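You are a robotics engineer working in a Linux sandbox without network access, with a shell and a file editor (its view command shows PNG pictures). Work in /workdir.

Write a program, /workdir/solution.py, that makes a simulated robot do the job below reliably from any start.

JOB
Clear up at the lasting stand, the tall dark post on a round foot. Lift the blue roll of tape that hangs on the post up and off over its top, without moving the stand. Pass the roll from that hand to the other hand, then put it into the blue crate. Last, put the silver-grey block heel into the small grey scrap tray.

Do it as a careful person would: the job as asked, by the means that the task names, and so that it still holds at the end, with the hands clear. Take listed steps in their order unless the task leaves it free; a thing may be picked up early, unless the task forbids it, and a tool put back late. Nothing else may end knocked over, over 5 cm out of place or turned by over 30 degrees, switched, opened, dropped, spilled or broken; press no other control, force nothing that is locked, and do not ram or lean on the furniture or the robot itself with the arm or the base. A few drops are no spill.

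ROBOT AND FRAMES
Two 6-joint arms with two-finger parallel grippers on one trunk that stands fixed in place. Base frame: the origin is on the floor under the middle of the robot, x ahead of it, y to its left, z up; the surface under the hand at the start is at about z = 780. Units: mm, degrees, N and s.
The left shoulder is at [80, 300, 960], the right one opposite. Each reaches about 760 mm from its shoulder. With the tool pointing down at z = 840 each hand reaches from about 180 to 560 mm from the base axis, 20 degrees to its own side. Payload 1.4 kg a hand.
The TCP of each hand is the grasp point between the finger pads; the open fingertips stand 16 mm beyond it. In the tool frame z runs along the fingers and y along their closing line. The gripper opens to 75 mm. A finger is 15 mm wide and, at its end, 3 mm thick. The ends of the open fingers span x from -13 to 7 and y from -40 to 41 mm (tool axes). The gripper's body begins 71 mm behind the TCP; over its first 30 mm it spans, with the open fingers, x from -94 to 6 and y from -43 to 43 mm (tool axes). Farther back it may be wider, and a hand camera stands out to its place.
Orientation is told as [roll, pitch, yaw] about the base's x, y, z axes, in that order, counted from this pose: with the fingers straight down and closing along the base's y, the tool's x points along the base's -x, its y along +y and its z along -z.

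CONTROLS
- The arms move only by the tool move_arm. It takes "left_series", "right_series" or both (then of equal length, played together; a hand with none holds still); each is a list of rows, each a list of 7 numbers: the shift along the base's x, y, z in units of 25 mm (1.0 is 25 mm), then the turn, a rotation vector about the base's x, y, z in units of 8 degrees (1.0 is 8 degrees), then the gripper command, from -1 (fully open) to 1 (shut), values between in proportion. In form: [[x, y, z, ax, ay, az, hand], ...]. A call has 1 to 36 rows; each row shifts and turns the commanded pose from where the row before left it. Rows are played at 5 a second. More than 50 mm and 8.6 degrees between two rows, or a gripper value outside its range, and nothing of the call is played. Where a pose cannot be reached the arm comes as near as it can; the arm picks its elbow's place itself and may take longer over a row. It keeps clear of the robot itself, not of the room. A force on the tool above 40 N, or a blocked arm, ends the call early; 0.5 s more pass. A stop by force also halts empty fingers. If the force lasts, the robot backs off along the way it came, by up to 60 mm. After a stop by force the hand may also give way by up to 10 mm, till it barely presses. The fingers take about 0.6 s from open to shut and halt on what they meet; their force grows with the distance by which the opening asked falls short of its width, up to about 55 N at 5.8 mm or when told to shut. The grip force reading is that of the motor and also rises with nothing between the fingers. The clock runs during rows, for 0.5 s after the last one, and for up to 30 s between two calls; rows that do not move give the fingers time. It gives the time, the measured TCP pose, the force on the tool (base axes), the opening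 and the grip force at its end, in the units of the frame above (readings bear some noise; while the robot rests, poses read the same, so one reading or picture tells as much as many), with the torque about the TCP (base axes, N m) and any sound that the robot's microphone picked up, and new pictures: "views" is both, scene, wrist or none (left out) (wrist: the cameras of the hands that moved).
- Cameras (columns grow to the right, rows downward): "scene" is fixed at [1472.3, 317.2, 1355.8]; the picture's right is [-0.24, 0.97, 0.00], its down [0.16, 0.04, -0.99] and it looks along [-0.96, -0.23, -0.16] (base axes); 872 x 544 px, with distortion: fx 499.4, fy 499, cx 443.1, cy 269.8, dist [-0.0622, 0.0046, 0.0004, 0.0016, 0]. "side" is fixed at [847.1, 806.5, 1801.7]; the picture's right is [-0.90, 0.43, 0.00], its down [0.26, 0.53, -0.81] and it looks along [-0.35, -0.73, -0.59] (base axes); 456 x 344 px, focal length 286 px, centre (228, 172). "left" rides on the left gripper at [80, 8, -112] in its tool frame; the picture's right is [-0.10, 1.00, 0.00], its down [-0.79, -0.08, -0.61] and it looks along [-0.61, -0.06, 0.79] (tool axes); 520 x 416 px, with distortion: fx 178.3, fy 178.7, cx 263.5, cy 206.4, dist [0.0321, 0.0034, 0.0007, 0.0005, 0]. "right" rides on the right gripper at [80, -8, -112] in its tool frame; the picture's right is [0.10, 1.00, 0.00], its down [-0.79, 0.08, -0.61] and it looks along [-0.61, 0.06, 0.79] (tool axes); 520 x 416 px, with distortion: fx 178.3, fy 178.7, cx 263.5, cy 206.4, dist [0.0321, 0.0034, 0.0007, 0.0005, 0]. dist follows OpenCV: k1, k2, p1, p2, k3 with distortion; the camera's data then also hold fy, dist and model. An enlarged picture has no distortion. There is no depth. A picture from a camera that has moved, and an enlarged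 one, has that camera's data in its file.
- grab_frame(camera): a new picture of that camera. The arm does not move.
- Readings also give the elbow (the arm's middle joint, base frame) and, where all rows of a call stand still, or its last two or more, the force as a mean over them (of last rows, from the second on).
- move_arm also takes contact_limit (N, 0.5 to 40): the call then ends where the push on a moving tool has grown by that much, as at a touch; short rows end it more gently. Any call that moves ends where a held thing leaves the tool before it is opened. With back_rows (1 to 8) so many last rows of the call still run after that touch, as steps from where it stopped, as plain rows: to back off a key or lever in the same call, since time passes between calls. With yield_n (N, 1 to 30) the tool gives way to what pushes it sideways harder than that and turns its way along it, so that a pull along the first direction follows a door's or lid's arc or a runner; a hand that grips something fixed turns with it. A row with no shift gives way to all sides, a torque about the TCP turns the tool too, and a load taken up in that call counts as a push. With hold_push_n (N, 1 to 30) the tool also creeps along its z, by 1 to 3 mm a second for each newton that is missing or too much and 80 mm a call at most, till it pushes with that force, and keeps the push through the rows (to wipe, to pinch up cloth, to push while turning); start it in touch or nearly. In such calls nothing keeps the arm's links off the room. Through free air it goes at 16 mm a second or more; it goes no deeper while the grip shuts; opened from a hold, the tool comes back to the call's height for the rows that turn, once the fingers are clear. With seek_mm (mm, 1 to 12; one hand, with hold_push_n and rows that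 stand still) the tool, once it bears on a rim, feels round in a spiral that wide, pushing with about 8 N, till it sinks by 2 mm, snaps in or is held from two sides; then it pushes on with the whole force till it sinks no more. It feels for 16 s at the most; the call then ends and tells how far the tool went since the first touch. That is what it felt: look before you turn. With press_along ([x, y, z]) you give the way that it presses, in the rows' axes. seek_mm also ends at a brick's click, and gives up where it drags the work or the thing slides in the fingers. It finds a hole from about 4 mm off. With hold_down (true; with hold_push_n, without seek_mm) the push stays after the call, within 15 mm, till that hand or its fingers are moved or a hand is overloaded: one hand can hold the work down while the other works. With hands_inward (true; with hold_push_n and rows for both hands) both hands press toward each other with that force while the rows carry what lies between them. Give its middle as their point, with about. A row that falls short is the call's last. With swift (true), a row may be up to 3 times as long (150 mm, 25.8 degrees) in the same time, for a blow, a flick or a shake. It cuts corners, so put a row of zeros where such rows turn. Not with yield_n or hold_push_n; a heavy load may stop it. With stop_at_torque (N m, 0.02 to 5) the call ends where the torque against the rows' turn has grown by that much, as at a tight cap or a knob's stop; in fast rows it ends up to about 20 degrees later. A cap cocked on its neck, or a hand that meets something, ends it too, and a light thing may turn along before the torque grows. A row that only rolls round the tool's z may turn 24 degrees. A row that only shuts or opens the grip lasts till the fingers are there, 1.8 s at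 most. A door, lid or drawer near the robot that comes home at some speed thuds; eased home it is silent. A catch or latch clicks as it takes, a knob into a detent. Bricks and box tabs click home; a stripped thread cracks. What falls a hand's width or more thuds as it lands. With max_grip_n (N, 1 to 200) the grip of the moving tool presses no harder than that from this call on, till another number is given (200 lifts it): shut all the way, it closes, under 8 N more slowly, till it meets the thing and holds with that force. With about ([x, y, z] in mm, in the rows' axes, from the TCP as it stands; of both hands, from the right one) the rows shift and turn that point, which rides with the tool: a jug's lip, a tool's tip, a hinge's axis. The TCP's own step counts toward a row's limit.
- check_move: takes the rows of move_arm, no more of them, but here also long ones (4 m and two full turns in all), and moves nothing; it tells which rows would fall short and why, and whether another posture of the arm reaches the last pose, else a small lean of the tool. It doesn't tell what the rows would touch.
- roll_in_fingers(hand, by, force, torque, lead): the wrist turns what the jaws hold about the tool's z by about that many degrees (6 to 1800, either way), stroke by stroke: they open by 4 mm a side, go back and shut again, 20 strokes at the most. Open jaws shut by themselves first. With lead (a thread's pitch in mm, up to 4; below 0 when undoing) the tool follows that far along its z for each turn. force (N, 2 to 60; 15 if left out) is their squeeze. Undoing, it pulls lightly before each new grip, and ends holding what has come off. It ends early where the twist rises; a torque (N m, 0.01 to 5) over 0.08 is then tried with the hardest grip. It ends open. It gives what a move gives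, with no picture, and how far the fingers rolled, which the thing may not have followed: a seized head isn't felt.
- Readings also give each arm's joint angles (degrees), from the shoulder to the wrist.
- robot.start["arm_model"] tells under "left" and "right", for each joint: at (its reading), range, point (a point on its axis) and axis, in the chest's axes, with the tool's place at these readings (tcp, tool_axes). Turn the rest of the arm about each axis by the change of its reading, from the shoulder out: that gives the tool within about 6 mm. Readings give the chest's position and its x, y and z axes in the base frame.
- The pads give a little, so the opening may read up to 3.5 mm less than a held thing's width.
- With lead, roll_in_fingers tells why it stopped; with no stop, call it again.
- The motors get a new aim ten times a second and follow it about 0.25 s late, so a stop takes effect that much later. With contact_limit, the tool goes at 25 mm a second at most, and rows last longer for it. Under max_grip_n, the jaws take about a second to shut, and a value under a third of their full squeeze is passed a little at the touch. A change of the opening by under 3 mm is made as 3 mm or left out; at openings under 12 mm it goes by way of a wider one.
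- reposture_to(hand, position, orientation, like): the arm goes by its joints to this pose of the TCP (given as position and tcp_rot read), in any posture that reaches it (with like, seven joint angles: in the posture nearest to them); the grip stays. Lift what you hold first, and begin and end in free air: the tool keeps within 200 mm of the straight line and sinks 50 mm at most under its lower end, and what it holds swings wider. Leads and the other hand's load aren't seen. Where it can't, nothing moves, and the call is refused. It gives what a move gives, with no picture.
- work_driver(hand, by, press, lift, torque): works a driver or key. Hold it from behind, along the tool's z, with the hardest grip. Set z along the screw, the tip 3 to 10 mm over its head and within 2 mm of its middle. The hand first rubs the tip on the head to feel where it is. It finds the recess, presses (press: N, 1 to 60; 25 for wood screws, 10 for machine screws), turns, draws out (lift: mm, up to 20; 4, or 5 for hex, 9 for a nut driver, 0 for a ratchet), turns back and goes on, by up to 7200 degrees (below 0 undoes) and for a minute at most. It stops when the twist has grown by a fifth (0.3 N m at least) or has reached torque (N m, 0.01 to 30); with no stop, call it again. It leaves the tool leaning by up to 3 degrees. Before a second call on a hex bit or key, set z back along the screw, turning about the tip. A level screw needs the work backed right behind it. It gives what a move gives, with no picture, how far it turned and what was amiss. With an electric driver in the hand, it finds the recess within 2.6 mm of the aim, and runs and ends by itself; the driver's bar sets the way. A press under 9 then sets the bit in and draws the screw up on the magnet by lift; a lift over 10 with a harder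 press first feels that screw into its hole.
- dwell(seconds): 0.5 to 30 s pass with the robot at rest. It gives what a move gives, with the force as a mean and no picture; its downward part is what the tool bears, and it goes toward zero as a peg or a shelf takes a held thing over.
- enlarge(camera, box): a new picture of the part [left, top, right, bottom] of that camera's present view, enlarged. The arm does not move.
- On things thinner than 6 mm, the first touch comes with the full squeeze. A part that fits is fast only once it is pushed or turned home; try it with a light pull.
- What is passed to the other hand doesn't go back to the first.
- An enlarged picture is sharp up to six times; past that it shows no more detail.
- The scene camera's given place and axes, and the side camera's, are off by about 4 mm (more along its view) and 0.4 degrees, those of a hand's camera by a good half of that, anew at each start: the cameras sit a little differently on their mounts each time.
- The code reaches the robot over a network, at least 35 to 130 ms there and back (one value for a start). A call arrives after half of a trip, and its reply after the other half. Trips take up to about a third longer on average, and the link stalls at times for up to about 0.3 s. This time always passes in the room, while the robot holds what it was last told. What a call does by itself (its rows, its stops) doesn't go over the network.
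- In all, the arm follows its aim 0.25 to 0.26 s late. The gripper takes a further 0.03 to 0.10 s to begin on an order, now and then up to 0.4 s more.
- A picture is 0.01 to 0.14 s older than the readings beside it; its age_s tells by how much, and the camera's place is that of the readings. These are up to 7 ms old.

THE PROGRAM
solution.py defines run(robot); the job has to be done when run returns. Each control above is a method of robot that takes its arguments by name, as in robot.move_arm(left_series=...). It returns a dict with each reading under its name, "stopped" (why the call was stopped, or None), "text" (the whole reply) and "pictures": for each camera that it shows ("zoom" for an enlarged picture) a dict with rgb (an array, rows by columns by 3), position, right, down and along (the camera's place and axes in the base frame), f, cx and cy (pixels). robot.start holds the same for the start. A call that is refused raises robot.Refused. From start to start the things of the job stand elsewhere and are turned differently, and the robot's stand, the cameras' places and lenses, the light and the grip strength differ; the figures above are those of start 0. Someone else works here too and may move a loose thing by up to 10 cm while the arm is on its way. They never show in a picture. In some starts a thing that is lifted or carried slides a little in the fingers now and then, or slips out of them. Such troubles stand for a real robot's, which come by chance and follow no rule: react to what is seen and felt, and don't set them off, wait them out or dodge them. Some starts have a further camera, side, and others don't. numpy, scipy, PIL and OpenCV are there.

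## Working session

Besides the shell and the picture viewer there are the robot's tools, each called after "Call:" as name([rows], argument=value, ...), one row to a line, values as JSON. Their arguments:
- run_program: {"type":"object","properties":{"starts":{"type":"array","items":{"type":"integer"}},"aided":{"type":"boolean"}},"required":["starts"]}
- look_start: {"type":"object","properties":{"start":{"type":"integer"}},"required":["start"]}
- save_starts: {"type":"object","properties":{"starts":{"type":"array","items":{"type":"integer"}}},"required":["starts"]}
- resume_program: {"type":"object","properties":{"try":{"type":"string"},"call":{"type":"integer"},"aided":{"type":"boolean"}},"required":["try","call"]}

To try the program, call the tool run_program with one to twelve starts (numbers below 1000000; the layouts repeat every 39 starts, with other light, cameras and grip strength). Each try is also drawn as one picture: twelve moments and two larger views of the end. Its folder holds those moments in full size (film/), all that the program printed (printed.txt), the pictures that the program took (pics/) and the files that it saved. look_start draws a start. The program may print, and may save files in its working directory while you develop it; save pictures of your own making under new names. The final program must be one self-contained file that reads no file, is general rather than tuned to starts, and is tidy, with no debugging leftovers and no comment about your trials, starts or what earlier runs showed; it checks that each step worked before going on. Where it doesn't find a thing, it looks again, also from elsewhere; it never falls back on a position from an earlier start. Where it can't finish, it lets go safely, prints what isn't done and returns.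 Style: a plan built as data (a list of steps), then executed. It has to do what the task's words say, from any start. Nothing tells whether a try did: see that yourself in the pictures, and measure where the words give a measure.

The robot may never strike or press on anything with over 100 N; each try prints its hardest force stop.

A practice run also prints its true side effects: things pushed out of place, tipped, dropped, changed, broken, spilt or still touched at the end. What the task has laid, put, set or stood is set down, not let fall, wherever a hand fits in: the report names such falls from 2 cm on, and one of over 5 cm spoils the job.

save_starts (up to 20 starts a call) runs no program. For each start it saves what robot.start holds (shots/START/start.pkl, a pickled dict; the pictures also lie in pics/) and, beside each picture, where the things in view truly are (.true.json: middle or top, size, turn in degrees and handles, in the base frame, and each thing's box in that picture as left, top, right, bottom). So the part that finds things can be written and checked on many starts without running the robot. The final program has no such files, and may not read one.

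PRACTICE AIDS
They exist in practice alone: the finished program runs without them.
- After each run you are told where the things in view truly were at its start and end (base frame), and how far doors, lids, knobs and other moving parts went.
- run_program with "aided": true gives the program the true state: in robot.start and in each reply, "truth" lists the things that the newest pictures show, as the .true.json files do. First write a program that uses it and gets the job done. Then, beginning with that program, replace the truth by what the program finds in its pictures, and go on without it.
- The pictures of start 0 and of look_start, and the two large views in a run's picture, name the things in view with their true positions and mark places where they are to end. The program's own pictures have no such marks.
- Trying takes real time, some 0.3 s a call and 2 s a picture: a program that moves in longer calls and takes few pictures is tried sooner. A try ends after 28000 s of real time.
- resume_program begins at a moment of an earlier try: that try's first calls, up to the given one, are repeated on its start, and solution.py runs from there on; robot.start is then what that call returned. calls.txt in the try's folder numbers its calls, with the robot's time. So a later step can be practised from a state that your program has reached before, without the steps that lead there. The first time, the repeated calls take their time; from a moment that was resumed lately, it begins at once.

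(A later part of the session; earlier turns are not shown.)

```bash
cd /workdir/dev; cat p3_vis.py p4_things.py
```

```text
# ---------------------------------------------------------------- the things' shapes

class Shape:
    """A surface through copies of a convex outline, listed counter-clockwise and from its underside up.

    Each level is (x scale, y scale, x shift, z). `creases` are the levels that show as lines,
    `rim` is the level where its well-lit top begins, `blue` tells which edges to match it to,
    and `share` is the part of its lines that has to show for a full score.
    """

    def __init__(self, outline, levels, spacing, creases=(), rim=None, blue=False, share=0.75):
        levels = np.array(levels, float)
        flat = np.asarray(outline) * levels[:, None, :2] + levels[:, None, 2:3] * [1, 0]
        self.grid = V = np.concatenate([flat, np.broadcast_to(levels[:, None, 3:], flat.shape[:2] + (1,))], -1)
        W = np.roll(V, -1, 1)
        self.corners = np.stack([V[:-1], W[:-1], W[1:], V[1:]], 2)
        self.middles = self.corners.mean(2)
        self.normals = unit(np.cross(W[1:] - V[:-1], V[1:] - W[:-1]))
        self.creases = np.isin(np.arange(len(V)), creases)[:, None]
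        self.dimming = np.zeros((len(V), 1))  # 1 where a crease leads off the top, -1 where onto it
        if rim is not None:
            self.dimming[rim:rim + 2, 0] = -1, 1
        self.spacing, self.rim, self.blue, self.share = spacing, rim, blue, share

    def dots(self, starts, ends):
        """Evenly spaced points on line pieces, with the index of each one's piece."""
        run = np.concatenate([[0], np.cumsum(norm(ends - starts))])
        at = np.arange(self.spacing / 2, run[-1], self.spacing)
        k = np.searchsorted(run, at) - 1
        return starts[k] + unit(ends - starts)[k] * (at - run[k])[:, None], k

    def lines(self, eye):
        """Points on the lines seen from the eye, the ways along and across them, and their dimming."""
        V, W = self.grid, np.roll(self.grid, -1, 1)
        front = ((eye - self.middles) * self.normals).sum(-1) > 0
        below, above = np.pad(front, ((1, 0), (0, 0))), np.pad(front, ((0, 1), (0, 0)))
        level = (below != above) | (self.creases & below)
        upright = front != np.roll(front, 1, 1)
        padded = np.pad(self.middles, ((1, 1), (0, 0), (0, 0)))
        faces = np.concatenate([np.where(below[..., None], padded[:-1], padded[1:])[level],
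                                np.where(front[..., None], self.middles, np.roll(self.middles, 1, 1))[upright]])
        starts, ends = np.concatenate([V[level], V[:-1][upright]]), np.concatenate([W[level], V[1:][upright]])
        dimming = np.concatenate([(self.dimming * (below & above))[level], np.zeros(upright.sum())])
        points, k = self.dots(starts, ends)
        along = unit(ends - starts)[k]
        off = unit(np.cross(along, points - eye))
        off *= np.sign(((points - faces[k]) * off).sum(1))[:, None]
        seen = self.depth(eye, points, front) > norm(points - eye) - 6
        if self.blue:  # blue before blue makes no border
            seen &= np.isinf(self.depth(eye, points + 0.5 * off, front))
        return points[seen], along[seen], off[seen], dimming[k][seen]

    def depth(self, eye, points, front):
        """How far from the eye the rays through these points first meet one of the front faces."""
        corners, normals = self.corners[front] - eye, self.normals[front]
        rays = unit(points - eye)
        sides = np.cross(np.roll(corners, -1, 1), corners)
        within = (rays @ sides.reshape(-1, 3).T).reshape(len(rays), len(corners), 4).min(-1) >= 0
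        reach = (corners[:, 0] * normals).sum(-1) / np.minimum(rays @ normals.T, -1e-9)
        return np.where(within, reach, np.inf).min(1, initial=np.inf)


def circle(sides=60):
    return heading(np.arange(sides) * 360 / sides)[:, :2]


def rounded_box(length, width, corner):
    return np.concatenate([(np.array([length, width]) / 2 - corner) * np.sign(heading(a + 45.0)[:2])
                           + corner * heading(a + np.linspace(0, 90, 5))[:, :2] for a in range(0, 360, 90)])


def turned(profile):
    return [(r, r, 0, z) for r, z in profile]


ROLL_RADIUS, ROLL_CORE, ROLL_HOLE, ROLL_WIDTH = 56.0, 41.0, 38.0, 25.0  # the tape is wound on a card core
CAP_HEIGHT, PIN_HEIGHT = 30.0, 34.0
CRATE_SIZE, TRAY_SIZE, HEEL_SIZE = (400.0, 300.0, 170.0), (140.0, 100.0, 40.0), (56.0, 60.0, 50.0)
HEEL_SIDE = np.array([(28, 24), (25.5, 27.5), (17, 29.3), (7, 30), (-2, 29.3), (-10, 27.4), (-16.5, 24.3),
                      (-22, 19.8), (-25.5, 14.3), (-27.6, 7.5), (-28.3, 0)])

# The origins: the roll's middle, the top of the post's cap, the middle of the others' tops.
ROLL = Shape(circle(), turned([(41, -12.5), (56, -12.5), (56, 12.5), (41, 12.5)]), 2.0, blue=True, share=0.5)
POST = Shape(circle(), turned([(16.15, -170), (16.15, -30), (19.8, -30), (22.4, -22), (24.7, -12), (24.9, -1),
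                               (23.9, 0), (4.5, 0), (4.5, 31.7), (3, 33.7), (0, 33.7)]), 2.0, creases=[2])
CRATE = Shape(rounded_box(400, 300, 6), [(0.99, 0.99, 0, -170), (0.99, 0.99, 0, -158), (0.965, 0.955, 0, -158),
                                         (0.98, 0.975, 0, -14), (1, 1, 0, -14), (1, 1, 0, 0), (0, 0, 0, 0)],
              6.0, rim=5, blue=True)
TRAY = Shape(rounded_box(140, 100, 11), [(0.96, 0.945, 0, -39), (1, 1, 0, 0), (0.973, 0.962, 0, 0), (0, 0, 0, 0)],
             3.0, creases=[1, 2], rim=1)
HEEL = Shape(np.concatenate([HEEL_SIDE, HEEL_SIDE[-2::-1] * [1, -1]]),
             [(0, 0, 3.7, -50), (0.6, 0.6, 3.7, -50), (0.61, 0.61, 3.7, -45), (0.7, 0.7, 3.2, -21), (1, 1, 0, 0),
              (0, 0, 0, 0)], 2.0, creases=[1, 2, 4], rim=4)


# ---------------------------------------------------------------- finding shapes in pictures

Fit = namedtuple("Fit", "T score info")


def sample(image, pixels):
    u, v = np.moveaxis(pixels.astype(np.float32), -1, 0)
    return cv2.remap(image, u.copy(), v.copy(), cv2.INTER_LINEAR, borderMode=cv2.BORDER_REPLICATE)


def blue_mask(rgb):
    red, green, blue = np.moveaxis(cv2.GaussianBlur(rgb.astype(np.float32), (0, 0), 1.0), -1, 0)
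    mask = (blue - red > 0.25 * (blue + red + 12)) & (blue - green > 0.1 * (blue + green + 12))
    return cv2.morphologyEx(mask.astype(np.uint8), cv2.MORPH_OPEN, np.ones((2, 2), np.uint8))


def blue_edges(rgb, mask):
    """Points on the border of what is blue, to a fraction of a pixel, and their outward normals."""
    contours = [c[:, 0] for c in cv2.findContours(mask, cv2.RETR_LIST, cv2.CHAIN_APPROX_NONE)[0] if len(c) > 20]
    points = np.concatenate(contours + [[[0, 0]]])
    soft = cv2.GaussianBlur(mask.astype(np.float32), (0, 0), 2)
    normals = -unit(np.stack([cv2.Sobel(soft, -1, *d)[points[:, 1], points[:, 0]] for d in ((1, 0), (0, 1))], -1))
    colours = sample(rgb.astype(np.float32), points[:, None] + np.arange(-3, 4.1, 0.25)[:, None] * normals[:, None])
    inner, outer = colours[:, :4].mean(1, keepdims=True), colours[:, -4:].mean(1, keepdims=True)
    share = ((colours - outer) * (inner - outer)).sum(-1) / (((inner - outer) ** 2).sum(-1) + 1)
    points = points + (np.clip(share, 0, 1).sum(1) / 4 - 3.125)[:, None] * normals
    return np.column_stack([points, normals, np.zeros(len(points))])


def all_edges(rgb):
    """Points where the colour changes, to a fraction of a pixel, each once for either way of its normal."""
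    soft = np.sqrt(cv2.GaussianBlur(rgb.astype(np.float32), (0, 0), 1.1) + 4)
    gx, gy = (cv2.Sobel(soft, -1, *d) / 8 for d in ((1, 0), (0, 1)))
    xx, yy, xy = (gx * gx).mean(-1), (gy * gy).mean(-1), (gx * gy).mean(-1)
    strength = np.sqrt(xx + yy)
    v, u = np.nonzero(strength > max(0.05, 2.5 * np.median(strength)))
    normals = heading(np.degrees(np.arctan2(2 * xy[v, u], xx[v, u] - yy[v, u])) / 2)[:, :2]
    points = np.column_stack([u, v]).astype(float)
    before, at, after = (map_coordinates(strength, (points + s * normals)[:, ::-1].T, order=1, mode="nearest")
                         for s in (-1, 0, 1))
    peak = (at > before) & (at >= after)
    points = (points + normals * (0.5 * (after - before) / (2 * at - before - after + 1e-9))[:, None])[peak]
    dimming = -np.sign(gx[v, u].sum(1) * normals[:, 0] + gy[v, u].sum(1) * normals[:, 1])
    edges = np.column_stack([points, normals[peak], dimming[peak]])
    return np.concatenate([edges, edges * [1, 1, -1, -1, -1]])


class View(Camera):
    """A picture in which shapes can be searched and fitted."""

    def __init__(self, picture):
        super().__init__(picture)
        self.blue, self.known_edges = blue_mask(self.rgb), {}

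    def edges(self, shape):
        """Rows of pixel (2), normal (2) and dimming along the normal, with a store for their search trees."""
        if shape.blue not in self.known_edges:
            edges = blue_edges(self.rgb, self.blue) if shape.blue else all_edges(self.rgb)
            never_empty = np.concatenate([edges[self.shows(edges[:, :2])], [[-1e3, -1e3, 1, 0, 0]]])
            self.known_edges[shape.blue] = never_empty, {}
        return self.known_edges[shape.blue]

    def match(self, shape, T, reach):
        """The shape's lines at this pose, and how far each of their points is from a like edge, in pixels."""
        local, along, off, dimming = shape.lines(apply(inv(T), [self.eye])[0])
        points = apply(T, local)
        pixels = self.project(points)
        normals = unit(self.project(apply(T, local + 0.2 * along)) - pixels)[:, ::-1] * [1, -1]
        flip = ((self.project(apply(T, local + 0.2 * off)) - pixels) * normals).sum(1) < 0
        normals[flip] *= -1
        edges, trees = self.edges(shape)
        lever = 6 if reach < 3 else 20 if reach < 10 else 60
        if lever not in trees:
            trees[lever] = cKDTree(edges * [1, 1, lever, lever, lever / 2])
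        nearest = edges[trees[lever].query(np.column_stack([pixels, lever * normals, lever / 2 * dimming]))[1]]
        offset = nearest[:, :2] - pixels
        across = (offset * normals).sum(1)
        unlike = ((nearest[:, 2:4] * normals).sum(1) < (0.9 if reach < 3 else 0.7)) | (nearest[:, 4] * dimming < 0)
        distance = np.where(unlike, 1e3, np.maximum(np.abs(across), norm(offset) - 1.5))
        seen = self.shows(pixels)
        if shape.blue and reach <= 1:  # a line with blue on both sides can't be judged
            seen &= ~sample(self.blue, pixels[:, None] + np.array([[-2], [2], [5]]) * normals[:, None]).all(1)
        return points[seen], normals[seen], across[seen], distance[seen], len(points)

    def fit(self, shape, T, spread, reach, frame=np.eye(3)):
        """Pull a pose onto the edges. It is trusted within `spread` (mm and degrees, per axis of `frame`), and
        its lines may be `reach` mm off. The score is the share of its lines that end up on edges."""
        scaled = np.kron(np.eye(2), frame) / spread
        start, prior = T, scaled @ scaled.T
        pixels = reach * self.f / norm(place(T) - self.eye)
        info = np.zeros((6, 6))
        for scale in np.concatenate([np.geomspace(max(pixels, 1.5), 1.5, 10), [1, 1, 1]]):
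            points, normals, across, distance, _ = self.match(shape, T, scale)
            swings = np.radians(np.cross(np.eye(3)[:, None], points - place(T)))
            nudges = np.concatenate([np.broadcast_to(np.eye(3)[:, None], swings.shape), swings])
            J = ((self.project(points + 0.05 * nudges) - self.project(points)) * normals).sum(-1).T / 0.05
            weight = 1 / (1 + (distance / scale) ** 2) ** 2 * 60 / (len(points) + 1) / scale
            info = J.T @ (J * weight[:, None])
            T = moved(T, np.linalg.solve(info + prior, J.T @ (weight * across) - prior @ gap(start, T)))
        *_, distance, count = self.match(shape, T, 1)
        return Fit(T, np.exp(-(distance / 1.6) ** 2).sum() / max(len(distance), shape.share * count, 1), info)

    def level_guesses(self, shape, middle, radius, count):
        """Likely poses of a level shape whose rim lies within `radius` of `middle`, at its height."""
        cell, bins = shape.spacing, 16
        rim = shape.grid[shape.rim]
        dots, piece = shape.dots(rim, np.roll(rim, -1, 0))
        dots, slopes = dots[::2], bearing(np.roll(rim, -1, 0) - rim)[piece][::2]
        half, pad = int(radius / cell), int(norm(rim).max() / cell) + 2
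        points, normals, _ = np.split(self.edges(shape)[0], [2, 4], 1)
        flat = self.on_level(points, middle[2])
        slope = bearing(self.on_level(points + normals[:, ::-1] * [-1, 1], middle[2]) - flat)
        cells = np.rint((flat - middle)[:, :2] / cell).astype(int) + half + pad
        size = 2 * (half + pad) + 1
        inside = ((cells >= 0) & (cells < size)).all(1)
        maps = np.ones((bins, size, size), np.uint8)
        for nudge in (-0.5, 0.5):
            maps[np.rint(slope[inside] * bins / 180 + nudge).astype(int) % bins, cells[inside, 0], cells[inside, 1]] = 0
        maps = np.exp(-np.minimum([cv2.distanceTransform(m, cv2.DIST_L2, 3) for m in maps], 9) ** 2 / 4)
        maps -= 0.7 * maps.mean(0)
        yaws = np.arange(0, 360 if shape is HEEL else 180, np.degrees(2 * cell / norm(rim).max()))
        scores = np.zeros((len(yaws), 2 * half + 1, 2 * half + 1), np.float32)
        for score, yaw in zip(scores, yaws):
            shifts = np.rint(dots @ rot(yaw * Z).T / cell).astype(int) + pad
            for (i, j, _), b in zip(shifts, np.rint((slopes + yaw) * bins / 180).astype(int) % bins):
                score += maps[b, i:i + 2 * half + 1, j:j + 2 * half + 1]
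        guesses = []
        for _ in range(count):
            y, i, j = np.unravel_index(scores.argmax(), scores.shape)
            guesses.append(pose(middle + cell * np.array([i - half, j - half, 0]), rot(yaws[y] * Z)))
            alike = np.abs((yaws - yaws[y] + 90) % 180 - 90) < 25
            scores[alike, max(i - 6, 0):i + 7, max(j - 6, 0):j + 7] = -np.inf
        return guesses

    def roll_guesses(self):
        """For each patch of blue, and each hole in one, the poses of the roll that could make it."""
        contours, family = cv2.findContours(self.blue, cv2.RETR_CCOMP, cv2.CHAIN_APPROX_SIMPLE)
        tilts, leans = grid([-70, -45, -25, -8, 8, 25, 45, 70], [-10, 10])
        for k, contour in enumerate(contours):
            if cv2.contourArea(contour) < 40:
                continue
            rays = self.rays(cv2.convexHull(contour)[:, 0])
            a, b = np.unravel_index((rays @ rays.T).argmin(), (len(rays),) * 2)
            toward, long = unit(rays[a] + rays[b]), unit(rays[a] - rays[b])
            short = np.cross(toward, long)
            is_hole = family[0, k, 3] >= 0
            distance = 2 * (ROLL_CORE if is_hole else ROLL_RADIUS + 1) / norm(rays[a] - rays[b])
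            middle = self.eye + distance * unit(toward + short * ((rays @ short).max() + (rays @ short).min()) / 2)
            normals = rot(leans[:, None] * toward) @ rot(tilts[:, None] * long) @ short
            behind = normals * np.sign(normals @ toward)[:, None] * is_hole * ROLL_WIDTH / 2
            yield pose(middle + behind, axes(normals, long))


# ---------------------------------------------------------------- the job's things

Grips = namedtuple("Grips", "poses opening widths")  # tool poses in a thing's frame; the least and most width


def upward(T):
    """The z axis of a pose, reversed if it points down."""
    return T[:3, 2] * (1 if T[2, 2] >= 0 else -1)


def levelled(T):
    return pose(place(T), tilt_to(upward(T)).T @ T[:3, :3])


class Thing:
    """A thing of the job and its pose as last seen.

    A fit counts from the score `good` on, or from `fair` on where the thing is expected;
    `size` is the radius that an enlarged picture of it should cover.
    """

    name, shape, good, fair, size = "", None, 0.5, 0.5, None
    spread, reach = (15, 15, 10, 1.5, 1.5, 15), 6

    def __init__(self):
        self.T, self.astray = None, False  # astray: it has left a hand and not been seen since

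    @property
    def known(self):
        return self.T is not None and not self.astray

    def starts(self, view, T):
        """Where to begin fits of a thing that is near this pose."""
        T = levelled(T)
        return [T] + [guess for dz in (-8, 0, 8) for guess in view.level_guesses(self.shape, place(T) + dz * Z, 40, 1)]

    def refine(self, view, T):
        """The best fit near this pose."""
        return max((view.fit(self.shape, start, self.spread, self.reach) for start in self.starts(view, T)),
                   key=lambda fit: fit.score)

    def candidates(self, view, bench):
        """Fits anywhere over the bench, the best first."""
        fits = [view.fit(self.shape, T, self.spread, self.reach) for T in self.guesses(view, bench)]
        kept = []
        for fit in sorted(fits, key=lambda fit: -fit.score):
            if all(norm(place(fit.T) - place(other.T)) > 30 for other in kept):
                kept.append(fit)
        return kept


class Post(Thing):
    """The stand; its x axis points to the wing screw, on which the roll's high side rests."""

    name, shape, good, size = "stand", POST, 0.42, 95.0
    spread, reach = (6, 6, 8, 2, 2, 0.1), 4
    HEIGHT, FOOT_RADIUS, FOOT_HEIGHT = 500.0, 165.0, 11.0

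    @staticmethod
    def under(roll):
        """Where the post's top must be for the roll to hang like this."""
        return pose(place(roll), rot(bearing(-upward(roll)) * Z)) @ pose([-4, 0, 45])

    def starts(self, view, T):
        return [shifted(T, dz * Z) for dz in (0, -8, 8)]

    def threads(self, roll):
        x, y, z = place(roll.T) - place(self.T)
        return np.hypot(x, y) < ROLL_HOLE and -150 < z < PIN_HEIGHT + ROLL_WIDTH

    def solids(self):
        T = self.T
        return [tube(T, 17, -self.HEIGHT, 0), tube(T, 25, -CAP_HEIGHT, 0), tube(T, 5, 0, PIN_HEIGHT),
                box(T @ pose([33, 0, -45]), [18, 8, 15]),
                tube(T, self.FOOT_RADIUS, -self.HEIGHT, self.FOOT_HEIGHT - self.HEIGHT)]


class Roll(Thing):
    name, shape, good, size = "roll", ROLL, 0.55, 95.0
    spread, reach = (30, 30, 30, 25, 25, 25), 12
    WALL = (ROLL_RADIUS + ROLL_HOLE) / 2
    balls = np.column_stack([WALL * heading(np.arange(0, 360, 30)), np.full(12, 16.0)])

    def starts(self, view, T):
        return [T]

    def guesses(self, view, bench):
        def over_bench(point):
            return norm((point - bench)[:2]) < 700 and -60 < (point - bench)[2] < 700
        return [T for Ts in view.roll_guesses() if over_bench(place(Ts[0])) for T in Ts]

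    def solids(self):
        return [tube(self.T, ROLL_RADIUS, -ROLL_WIDTH / 2, ROLL_WIDTH / 2, ROLL_HOLE)]

    @staticmethod
    def by_faces():
        """From outside, a finger on either face."""
        angle, side = grid(np.arange(0, 360, 10), [1, -1])
        out = heading(angle)
        return Grips(pose((ROLL_RADIUS - 2) * out, axes(-out, side[:, None] * Z)), 60.0, (18.0, 29.0))

    @classmethod
    def by_wall(cls, pitches, sides=(1, -1)):
        """From either face, the upper first, a finger in the hole and one outside."""
        angle, side, face, pitch = grid(np.arange(0, 360, 15), sides, [1, -1], pitches)
        out, up = heading(angle), face[:, None] * Z
        square = pose(cls.WALL * out + (ROLL_WIDTH / 2 - 3) * up, axes(-up, side[:, None] * out))
        return Grips(square @ pose(5 * X, rot(-pitch[:, None] * Y)), 45.0, (12.0, 26.0))

    def grips(self):
        return [self.by_wall([20, 30, 40]), self.by_faces()]


class Heel(Thing):
    name, shape, good, size = "heel", HEEL, 0.62, 70.0
    spread = (15, 15, 10, 4, 4, 15)
    balls = np.array([(x, y, -12, 15) for x in (-12, 15) for y in (-15, 15)] + [(3, 0, -30, 21)], float)

    def guesses(self, view, bench):
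        return view.level_guesses(HEEL, bench + (HEEL_SIZE[2] + 7) * Z, 450, 6)

    def solids(self):
        return [tube(self.T, 33, -HEEL_SIZE[2], 0)]

    def grips(self):
        """From above, across its sides or from its flat to its back."""
        angle, pitch = grid([0, 80, 90, 100, 180, 260, 270, 280], [10, 20, 30, 40, 48])
        return [Grips(pose([3, 0, -9], axes(-Z, heading(angle)) @ rot(-pitch[:, None] * Y)), OPEN, (45.0, 66.0))]


class Container(Thing):
    """An open box. Its origin is the middle of its rim; `area` is how far off the middle a thing may be put."""

    outside, wall, bottom, area = (0, 0, 0), 0.0, 0.0, (0, 0)

    def solids(self):
        return walls(self.T, *self.outside, self.wall)

    def spots(self):
        x, y = grid(*(np.linspace(-half, half, 3 + 2 * int(half / 30)) for half in self.area))
        return apply(self.T, np.column_stack([x, y, np.full(len(x), self.bottom - self.outside[2])]))

    def holds(self, thing):
        x, y, z = apply(inv(self.T), [place(thing.T)])[0]
        return abs(x) < self.outside[0] / 2 - 15 and abs(y) < self.outside[1] / 2 - 15 and z < 75 - self.outside[2]


class Crate(Container):
    name, shape, good, fair = "crate", CRATE, 0.48, 0.45
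    spread, reach = (30, 30, 20, 4, 4, 8), 20
    outside, wall, bottom, area = CRATE_SIZE, 12.0, 4.0, (118, 58)

    def starts(self, view, T):
        return [T]

    def guesses(self, view, bench):
        return view.level_guesses(CRATE, bench + CRATE_SIZE[2] * Z, 600, 8)


class Tray(Container):
    name, shape, good, fair, size = "tray", TRAY, 0.6, 0.52, 115.0
    outside, wall, bottom, area = TRAY_SIZE, 3.0, 4.0, (14, 4)

    def guesses(self, view, bench):
        return [T for dz in (-8, 8) for T in view.level_guesses(TRAY, bench + (TRAY_SIZE[2] + dz) * Z, 450, 4)]
```

```bash
cd /workdir/dev; cat p5_arm.py
```

```text
# ---------------------------------------------------------------- moving an arm

ROW_UNITS = np.array([25.0, 25.0, 25.0, 8.0, 8.0, 8.0])
MAX_ROWS = 36
FOLDED = np.array([0.0, -25.0, 120.0, 50.0, 90.0, 0.0])  # high and close to the shoulder
JOINT_DOUBT = 1.2  # how far off a joint's reading tends to be

Anchor = namedtuple("Anchor", "T doubt")  # a pose and how far off it may be, per axis


class Trouble(Exception):
    """Something didn't go as meant; the step has to be begun anew."""


class Arm:
    """One arm. Its joints read a little wrong; it learns by how much from what its camera sees."""

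    def __init__(self, robot, side):
        self.robot, self.side = robot, side
        self.chain = Chain(robot.start, side)
        self.offset, self.sightings = np.zeros(6), []
        self.read(robot.start)
        self.aim, self.opening = self.reading, OPEN
        self.load = self.hold = self.widths = None  # the thing in the fingers, its pose there, its widths
        self.mount = inv(self.reading) @ Camera(robot.start["pictures"][side]).T

    def read(self, reply):
        def value(name):
            return np.array(reply[f"{self.side}_{name}"], float)
        turn = Rotation.from_euler("xyz", value("tcp_rot"), degrees=True).as_matrix()
        self.reading = pose(value("position"), turn @ TOOL_DOWN)
        self.joints = self.chain.inverse(self.reading, value("joint angles")[JOINTS])[0]
        self.width, self.force = float(value("gripper_width")), value("ft_force")

    @property
    def q(self):
        return self.joints + self.offset

    @property
    def T(self):
        return self.chain.forward(self.q)

    def learn(self, anchor, fit):
        """Take in that the camera saw a thing whose true pose is roughly known. Returns its pose as now reckoned."""
        blur = np.linalg.inv(fit.info + 1e-3 * np.eye(6)) + np.diag([2.0] * 3 + [0.6] * 3) ** 2
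        in_tool = inv(self.T) @ fit.T
        self.sightings.append((anchor, self.joints, in_tool, np.linalg.inv(np.linalg.cholesky(blur))))
        anchors = {id(sighting[0]): sighting[0] for sighting in self.sightings}

        def misfit(x):
            errors = dict(zip(anchors, x[6:].reshape(-1, 6)))
            parts = [x[:6] / JOINT_DOUBT] + [errors[key] / anchors[key].doubt for key in anchors]
            for known, joints, seen, weight in self.sightings:
                T, truth = self.chain.forward(joints + x[:6]) @ seen, moved(known.T, errors[id(known)])
                lean = np.cross(truth[:3, 2], T[:3, 2]) * np.sign(truth[:3, 2] @ T[:3, 2])
                parts.append(weight @ np.concatenate([place(T) - place(truth), np.degrees(lean)]))
            return np.concatenate(parts)
        self.offset = least_squares(misfit, np.zeros(6 + 6 * len(anchors)), loss="soft_l1", f_scale=2).x[:6]
        return self.T @ in_tool

    def cover(self, opening=None, load=None, hold=None):
        """Balls in the tool frame that cover the hand and its load, as it is or as given."""
        if opening is None:
            opening, load, hold = self.width, self.load, self.hold
        carried = [np.column_stack([apply(hold, load.balls[:, :3]), load.balls[:, 3]])] if load else []
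        return np.concatenate([hand_balls(opening), *carried])

    def room(self, q, cover, obstacles):
        """The gap between each ball of the arm and each obstacle."""
        centres, radii = self.chain.balls(q, cover)
        return np.stack([distance(centres) - radii for distance in obstacles], -1).reshape(*q.shape[:-1], -1)

    def rate(self, poses, cover, obstacles, enough=40.0):
        """Marks for rows of poses: the least gap in mm, less where joints near their limits. Also the joints."""
        marks, joints = np.full(len(poses), float(enough)), np.zeros(poses.shape[:2] + (6,))
        alive = np.arange(len(poses))
        for k in range(poses.shape[1]):
            q, slack = self.chain.inverse(poses[alive, k], joints[alive, k - 1] if k else None)
            reached = slack >= 4
            marks[alive[~reached]] = -np.inf
            alive, q, slack = alive[reached], q[reached], slack[reached]
            if not len(alive):
                break
            joints[alive, k] = q
            marks[alive] = np.min([marks[alive], slack, self.room(q, cover, obstacles).min(-1)], 0)
        return marks, joints

    def send(self, poses, rest=2):
        """Command poses in the frame of the readings, then rest for some rows."""
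        poses = [self.aim, *poses]
        poses = np.array(poses + poses[-1:] * rest)
        for first in range(0, len(poses) - 1, MAX_ROWS):
            part = poses[first:first + MAX_ROWS + 1]
            rows = [[*map(float, step), 1 - 2 * self.opening / OPEN] for step in gap(part[:-1], part[1:]) / ROW_UNITS]
            reply = self.robot.move_arm(**{f"{self.side}_series": rows})
            why = reply["stopped"] or next((key for key in reply if "out of reach" in key), None)
            self.read(self.robot.dwell(seconds=1.0) if why else reply)
            self.aim = self.reading if why else part[-1]
            self.feel_load()
            if why:
                raise Trouble(f"the {self.side} arm stopped: {why}")

    def feel_load(self):
        """Carry the load's pose along, and notice if the fingers have lost it."""
        thing = self.load
        if thing:
            thing.T = self.T @ self.hold
            if self.width < self.widths[0]:
                self.load, thing.astray = None, True
                raise Trouble(f"the {thing.name} has left the {self.side} hand")

    def set_opening(self, opening):
        self.opening = opening
        self.send([], rest=5)

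    def slide(self, target, pace=10.0):
        """Go straight to a pose; the command leads the tool by as much as it does now."""
        lag = gap(self.reading, self.aim)
        if norm(lag[:3]) > 35:
            self.send(glide(self.aim, self.reading))
            raise Trouble(f"the {self.side} arm is held back")
        q, slack = self.chain.inverse(glide(self.T, target, pace, pace / 3), self.q)
        if np.isinf(slack).any():
            raise Trouble(f"the {self.side} arm can't reach")
        self.send(moved(self.chain.forward(q - self.offset), lag))

    def settle(self, target, within):
        """Make up for the joints' friction till the tool is so many mm from a pose."""
        for _ in range(3):
            miss = gap(self.T, target)
            if norm(miss * [1, 1, 1, 1.5, 1.5, 1.5]) > within:
                self.slide(moved(self.T, 0.8 * miss))

    def lower_till_borne(self, expected):
        """Go on down in short steps till the load rests on something, about `expected` mm below."""
        top, stalls = place(self.T)[2], 0
        while stalls < 2 and top - place(self.T)[2] < expected + 25:
            before = place(self.T)[2]
            self.send([shifted(self.aim, -4 * Z)], rest=1)
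            stalls = stalls + 1 if before - place(self.T)[2] < 1.5 else 0
            if top - place(self.T)[2] < expected - 12 and gap(self.reading, self.aim)[2] > -22:
                stalls = 0
        sunk = top - place(self.T)[2]
        self.send([shifted(self.aim, 7 * Z)], rest=1)
        return sunk

    def travel(self, goal, obstacles, rng, margin=40.0):
        """Go to these joints along a curve that keeps clear of the obstacles."""
        start, cover = self.q, self.cover()
        least = np.minimum(self.room(np.array([start, goal]), cover, obstacles).min(0) - 4, margin / 2)

        def curve(handles, count):
            t = np.linspace(0, 1, count)[:, None]
            first, second = handles[..., None, 0, :], handles[..., None, 1, :]
            return (1 - t) ** 3 * start + 3 * t * (1 - t) * ((1 - t) * first + t * second) + t ** 3 * goal

        def cost(handles):
            q = curve(handles, 28)
            room = self.room(q, cover, obstacles)
            tight = np.maximum(margin - room, 0).max(-1) ** 2 / 10 + 300 * np.maximum(least + 1 - room, 0).max(-1)
            return tight.mean(-1) + norm(np.diff(q, axis=-2) * [2, 2, 2, 1, 1, 0.3]).sum(-1) / 5

        straight = start + np.outer([1 / 3, 2 / 3], goal - start)
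        for scatter in (20, 40, 60):
            elite, spread = straight[None], np.full((2, 6), scatter)
            for _ in range(8):
                trials = np.concatenate([elite, rng.normal(elite.mean(0), spread, (40, 2, 6))])
                trials = np.clip(trials, self.chain.low + 4, self.chain.high - 4)
                elite = trials[np.argsort(cost(trials))[:6]]
                spread = 0.4 * spread + 0.7 * elite.std(0)
            q = curve(elite[0], 200)
            if (self.room(q, cover, obstacles) >= least).all():
                poses = self.chain.forward(q - self.offset)
                run = np.cumsum(norm(gap(poses[:-1], poses[1:]) / [22, 22, 22, 5, 5, 5]))
                count = int(run[-1]) + 5
                speeds = np.minimum(np.minimum(np.arange(1, count + 1) / 3, np.arange(count, 0, -1) / 5), 1)
                rows = np.searchsorted(run, run[-1] * np.cumsum(speeds) / speeds.sum() - 1e-9)
                return self.send(poses[rows + 1], rest=2)
        raise Trouble(f"the {self.side} arm finds no free way")
```

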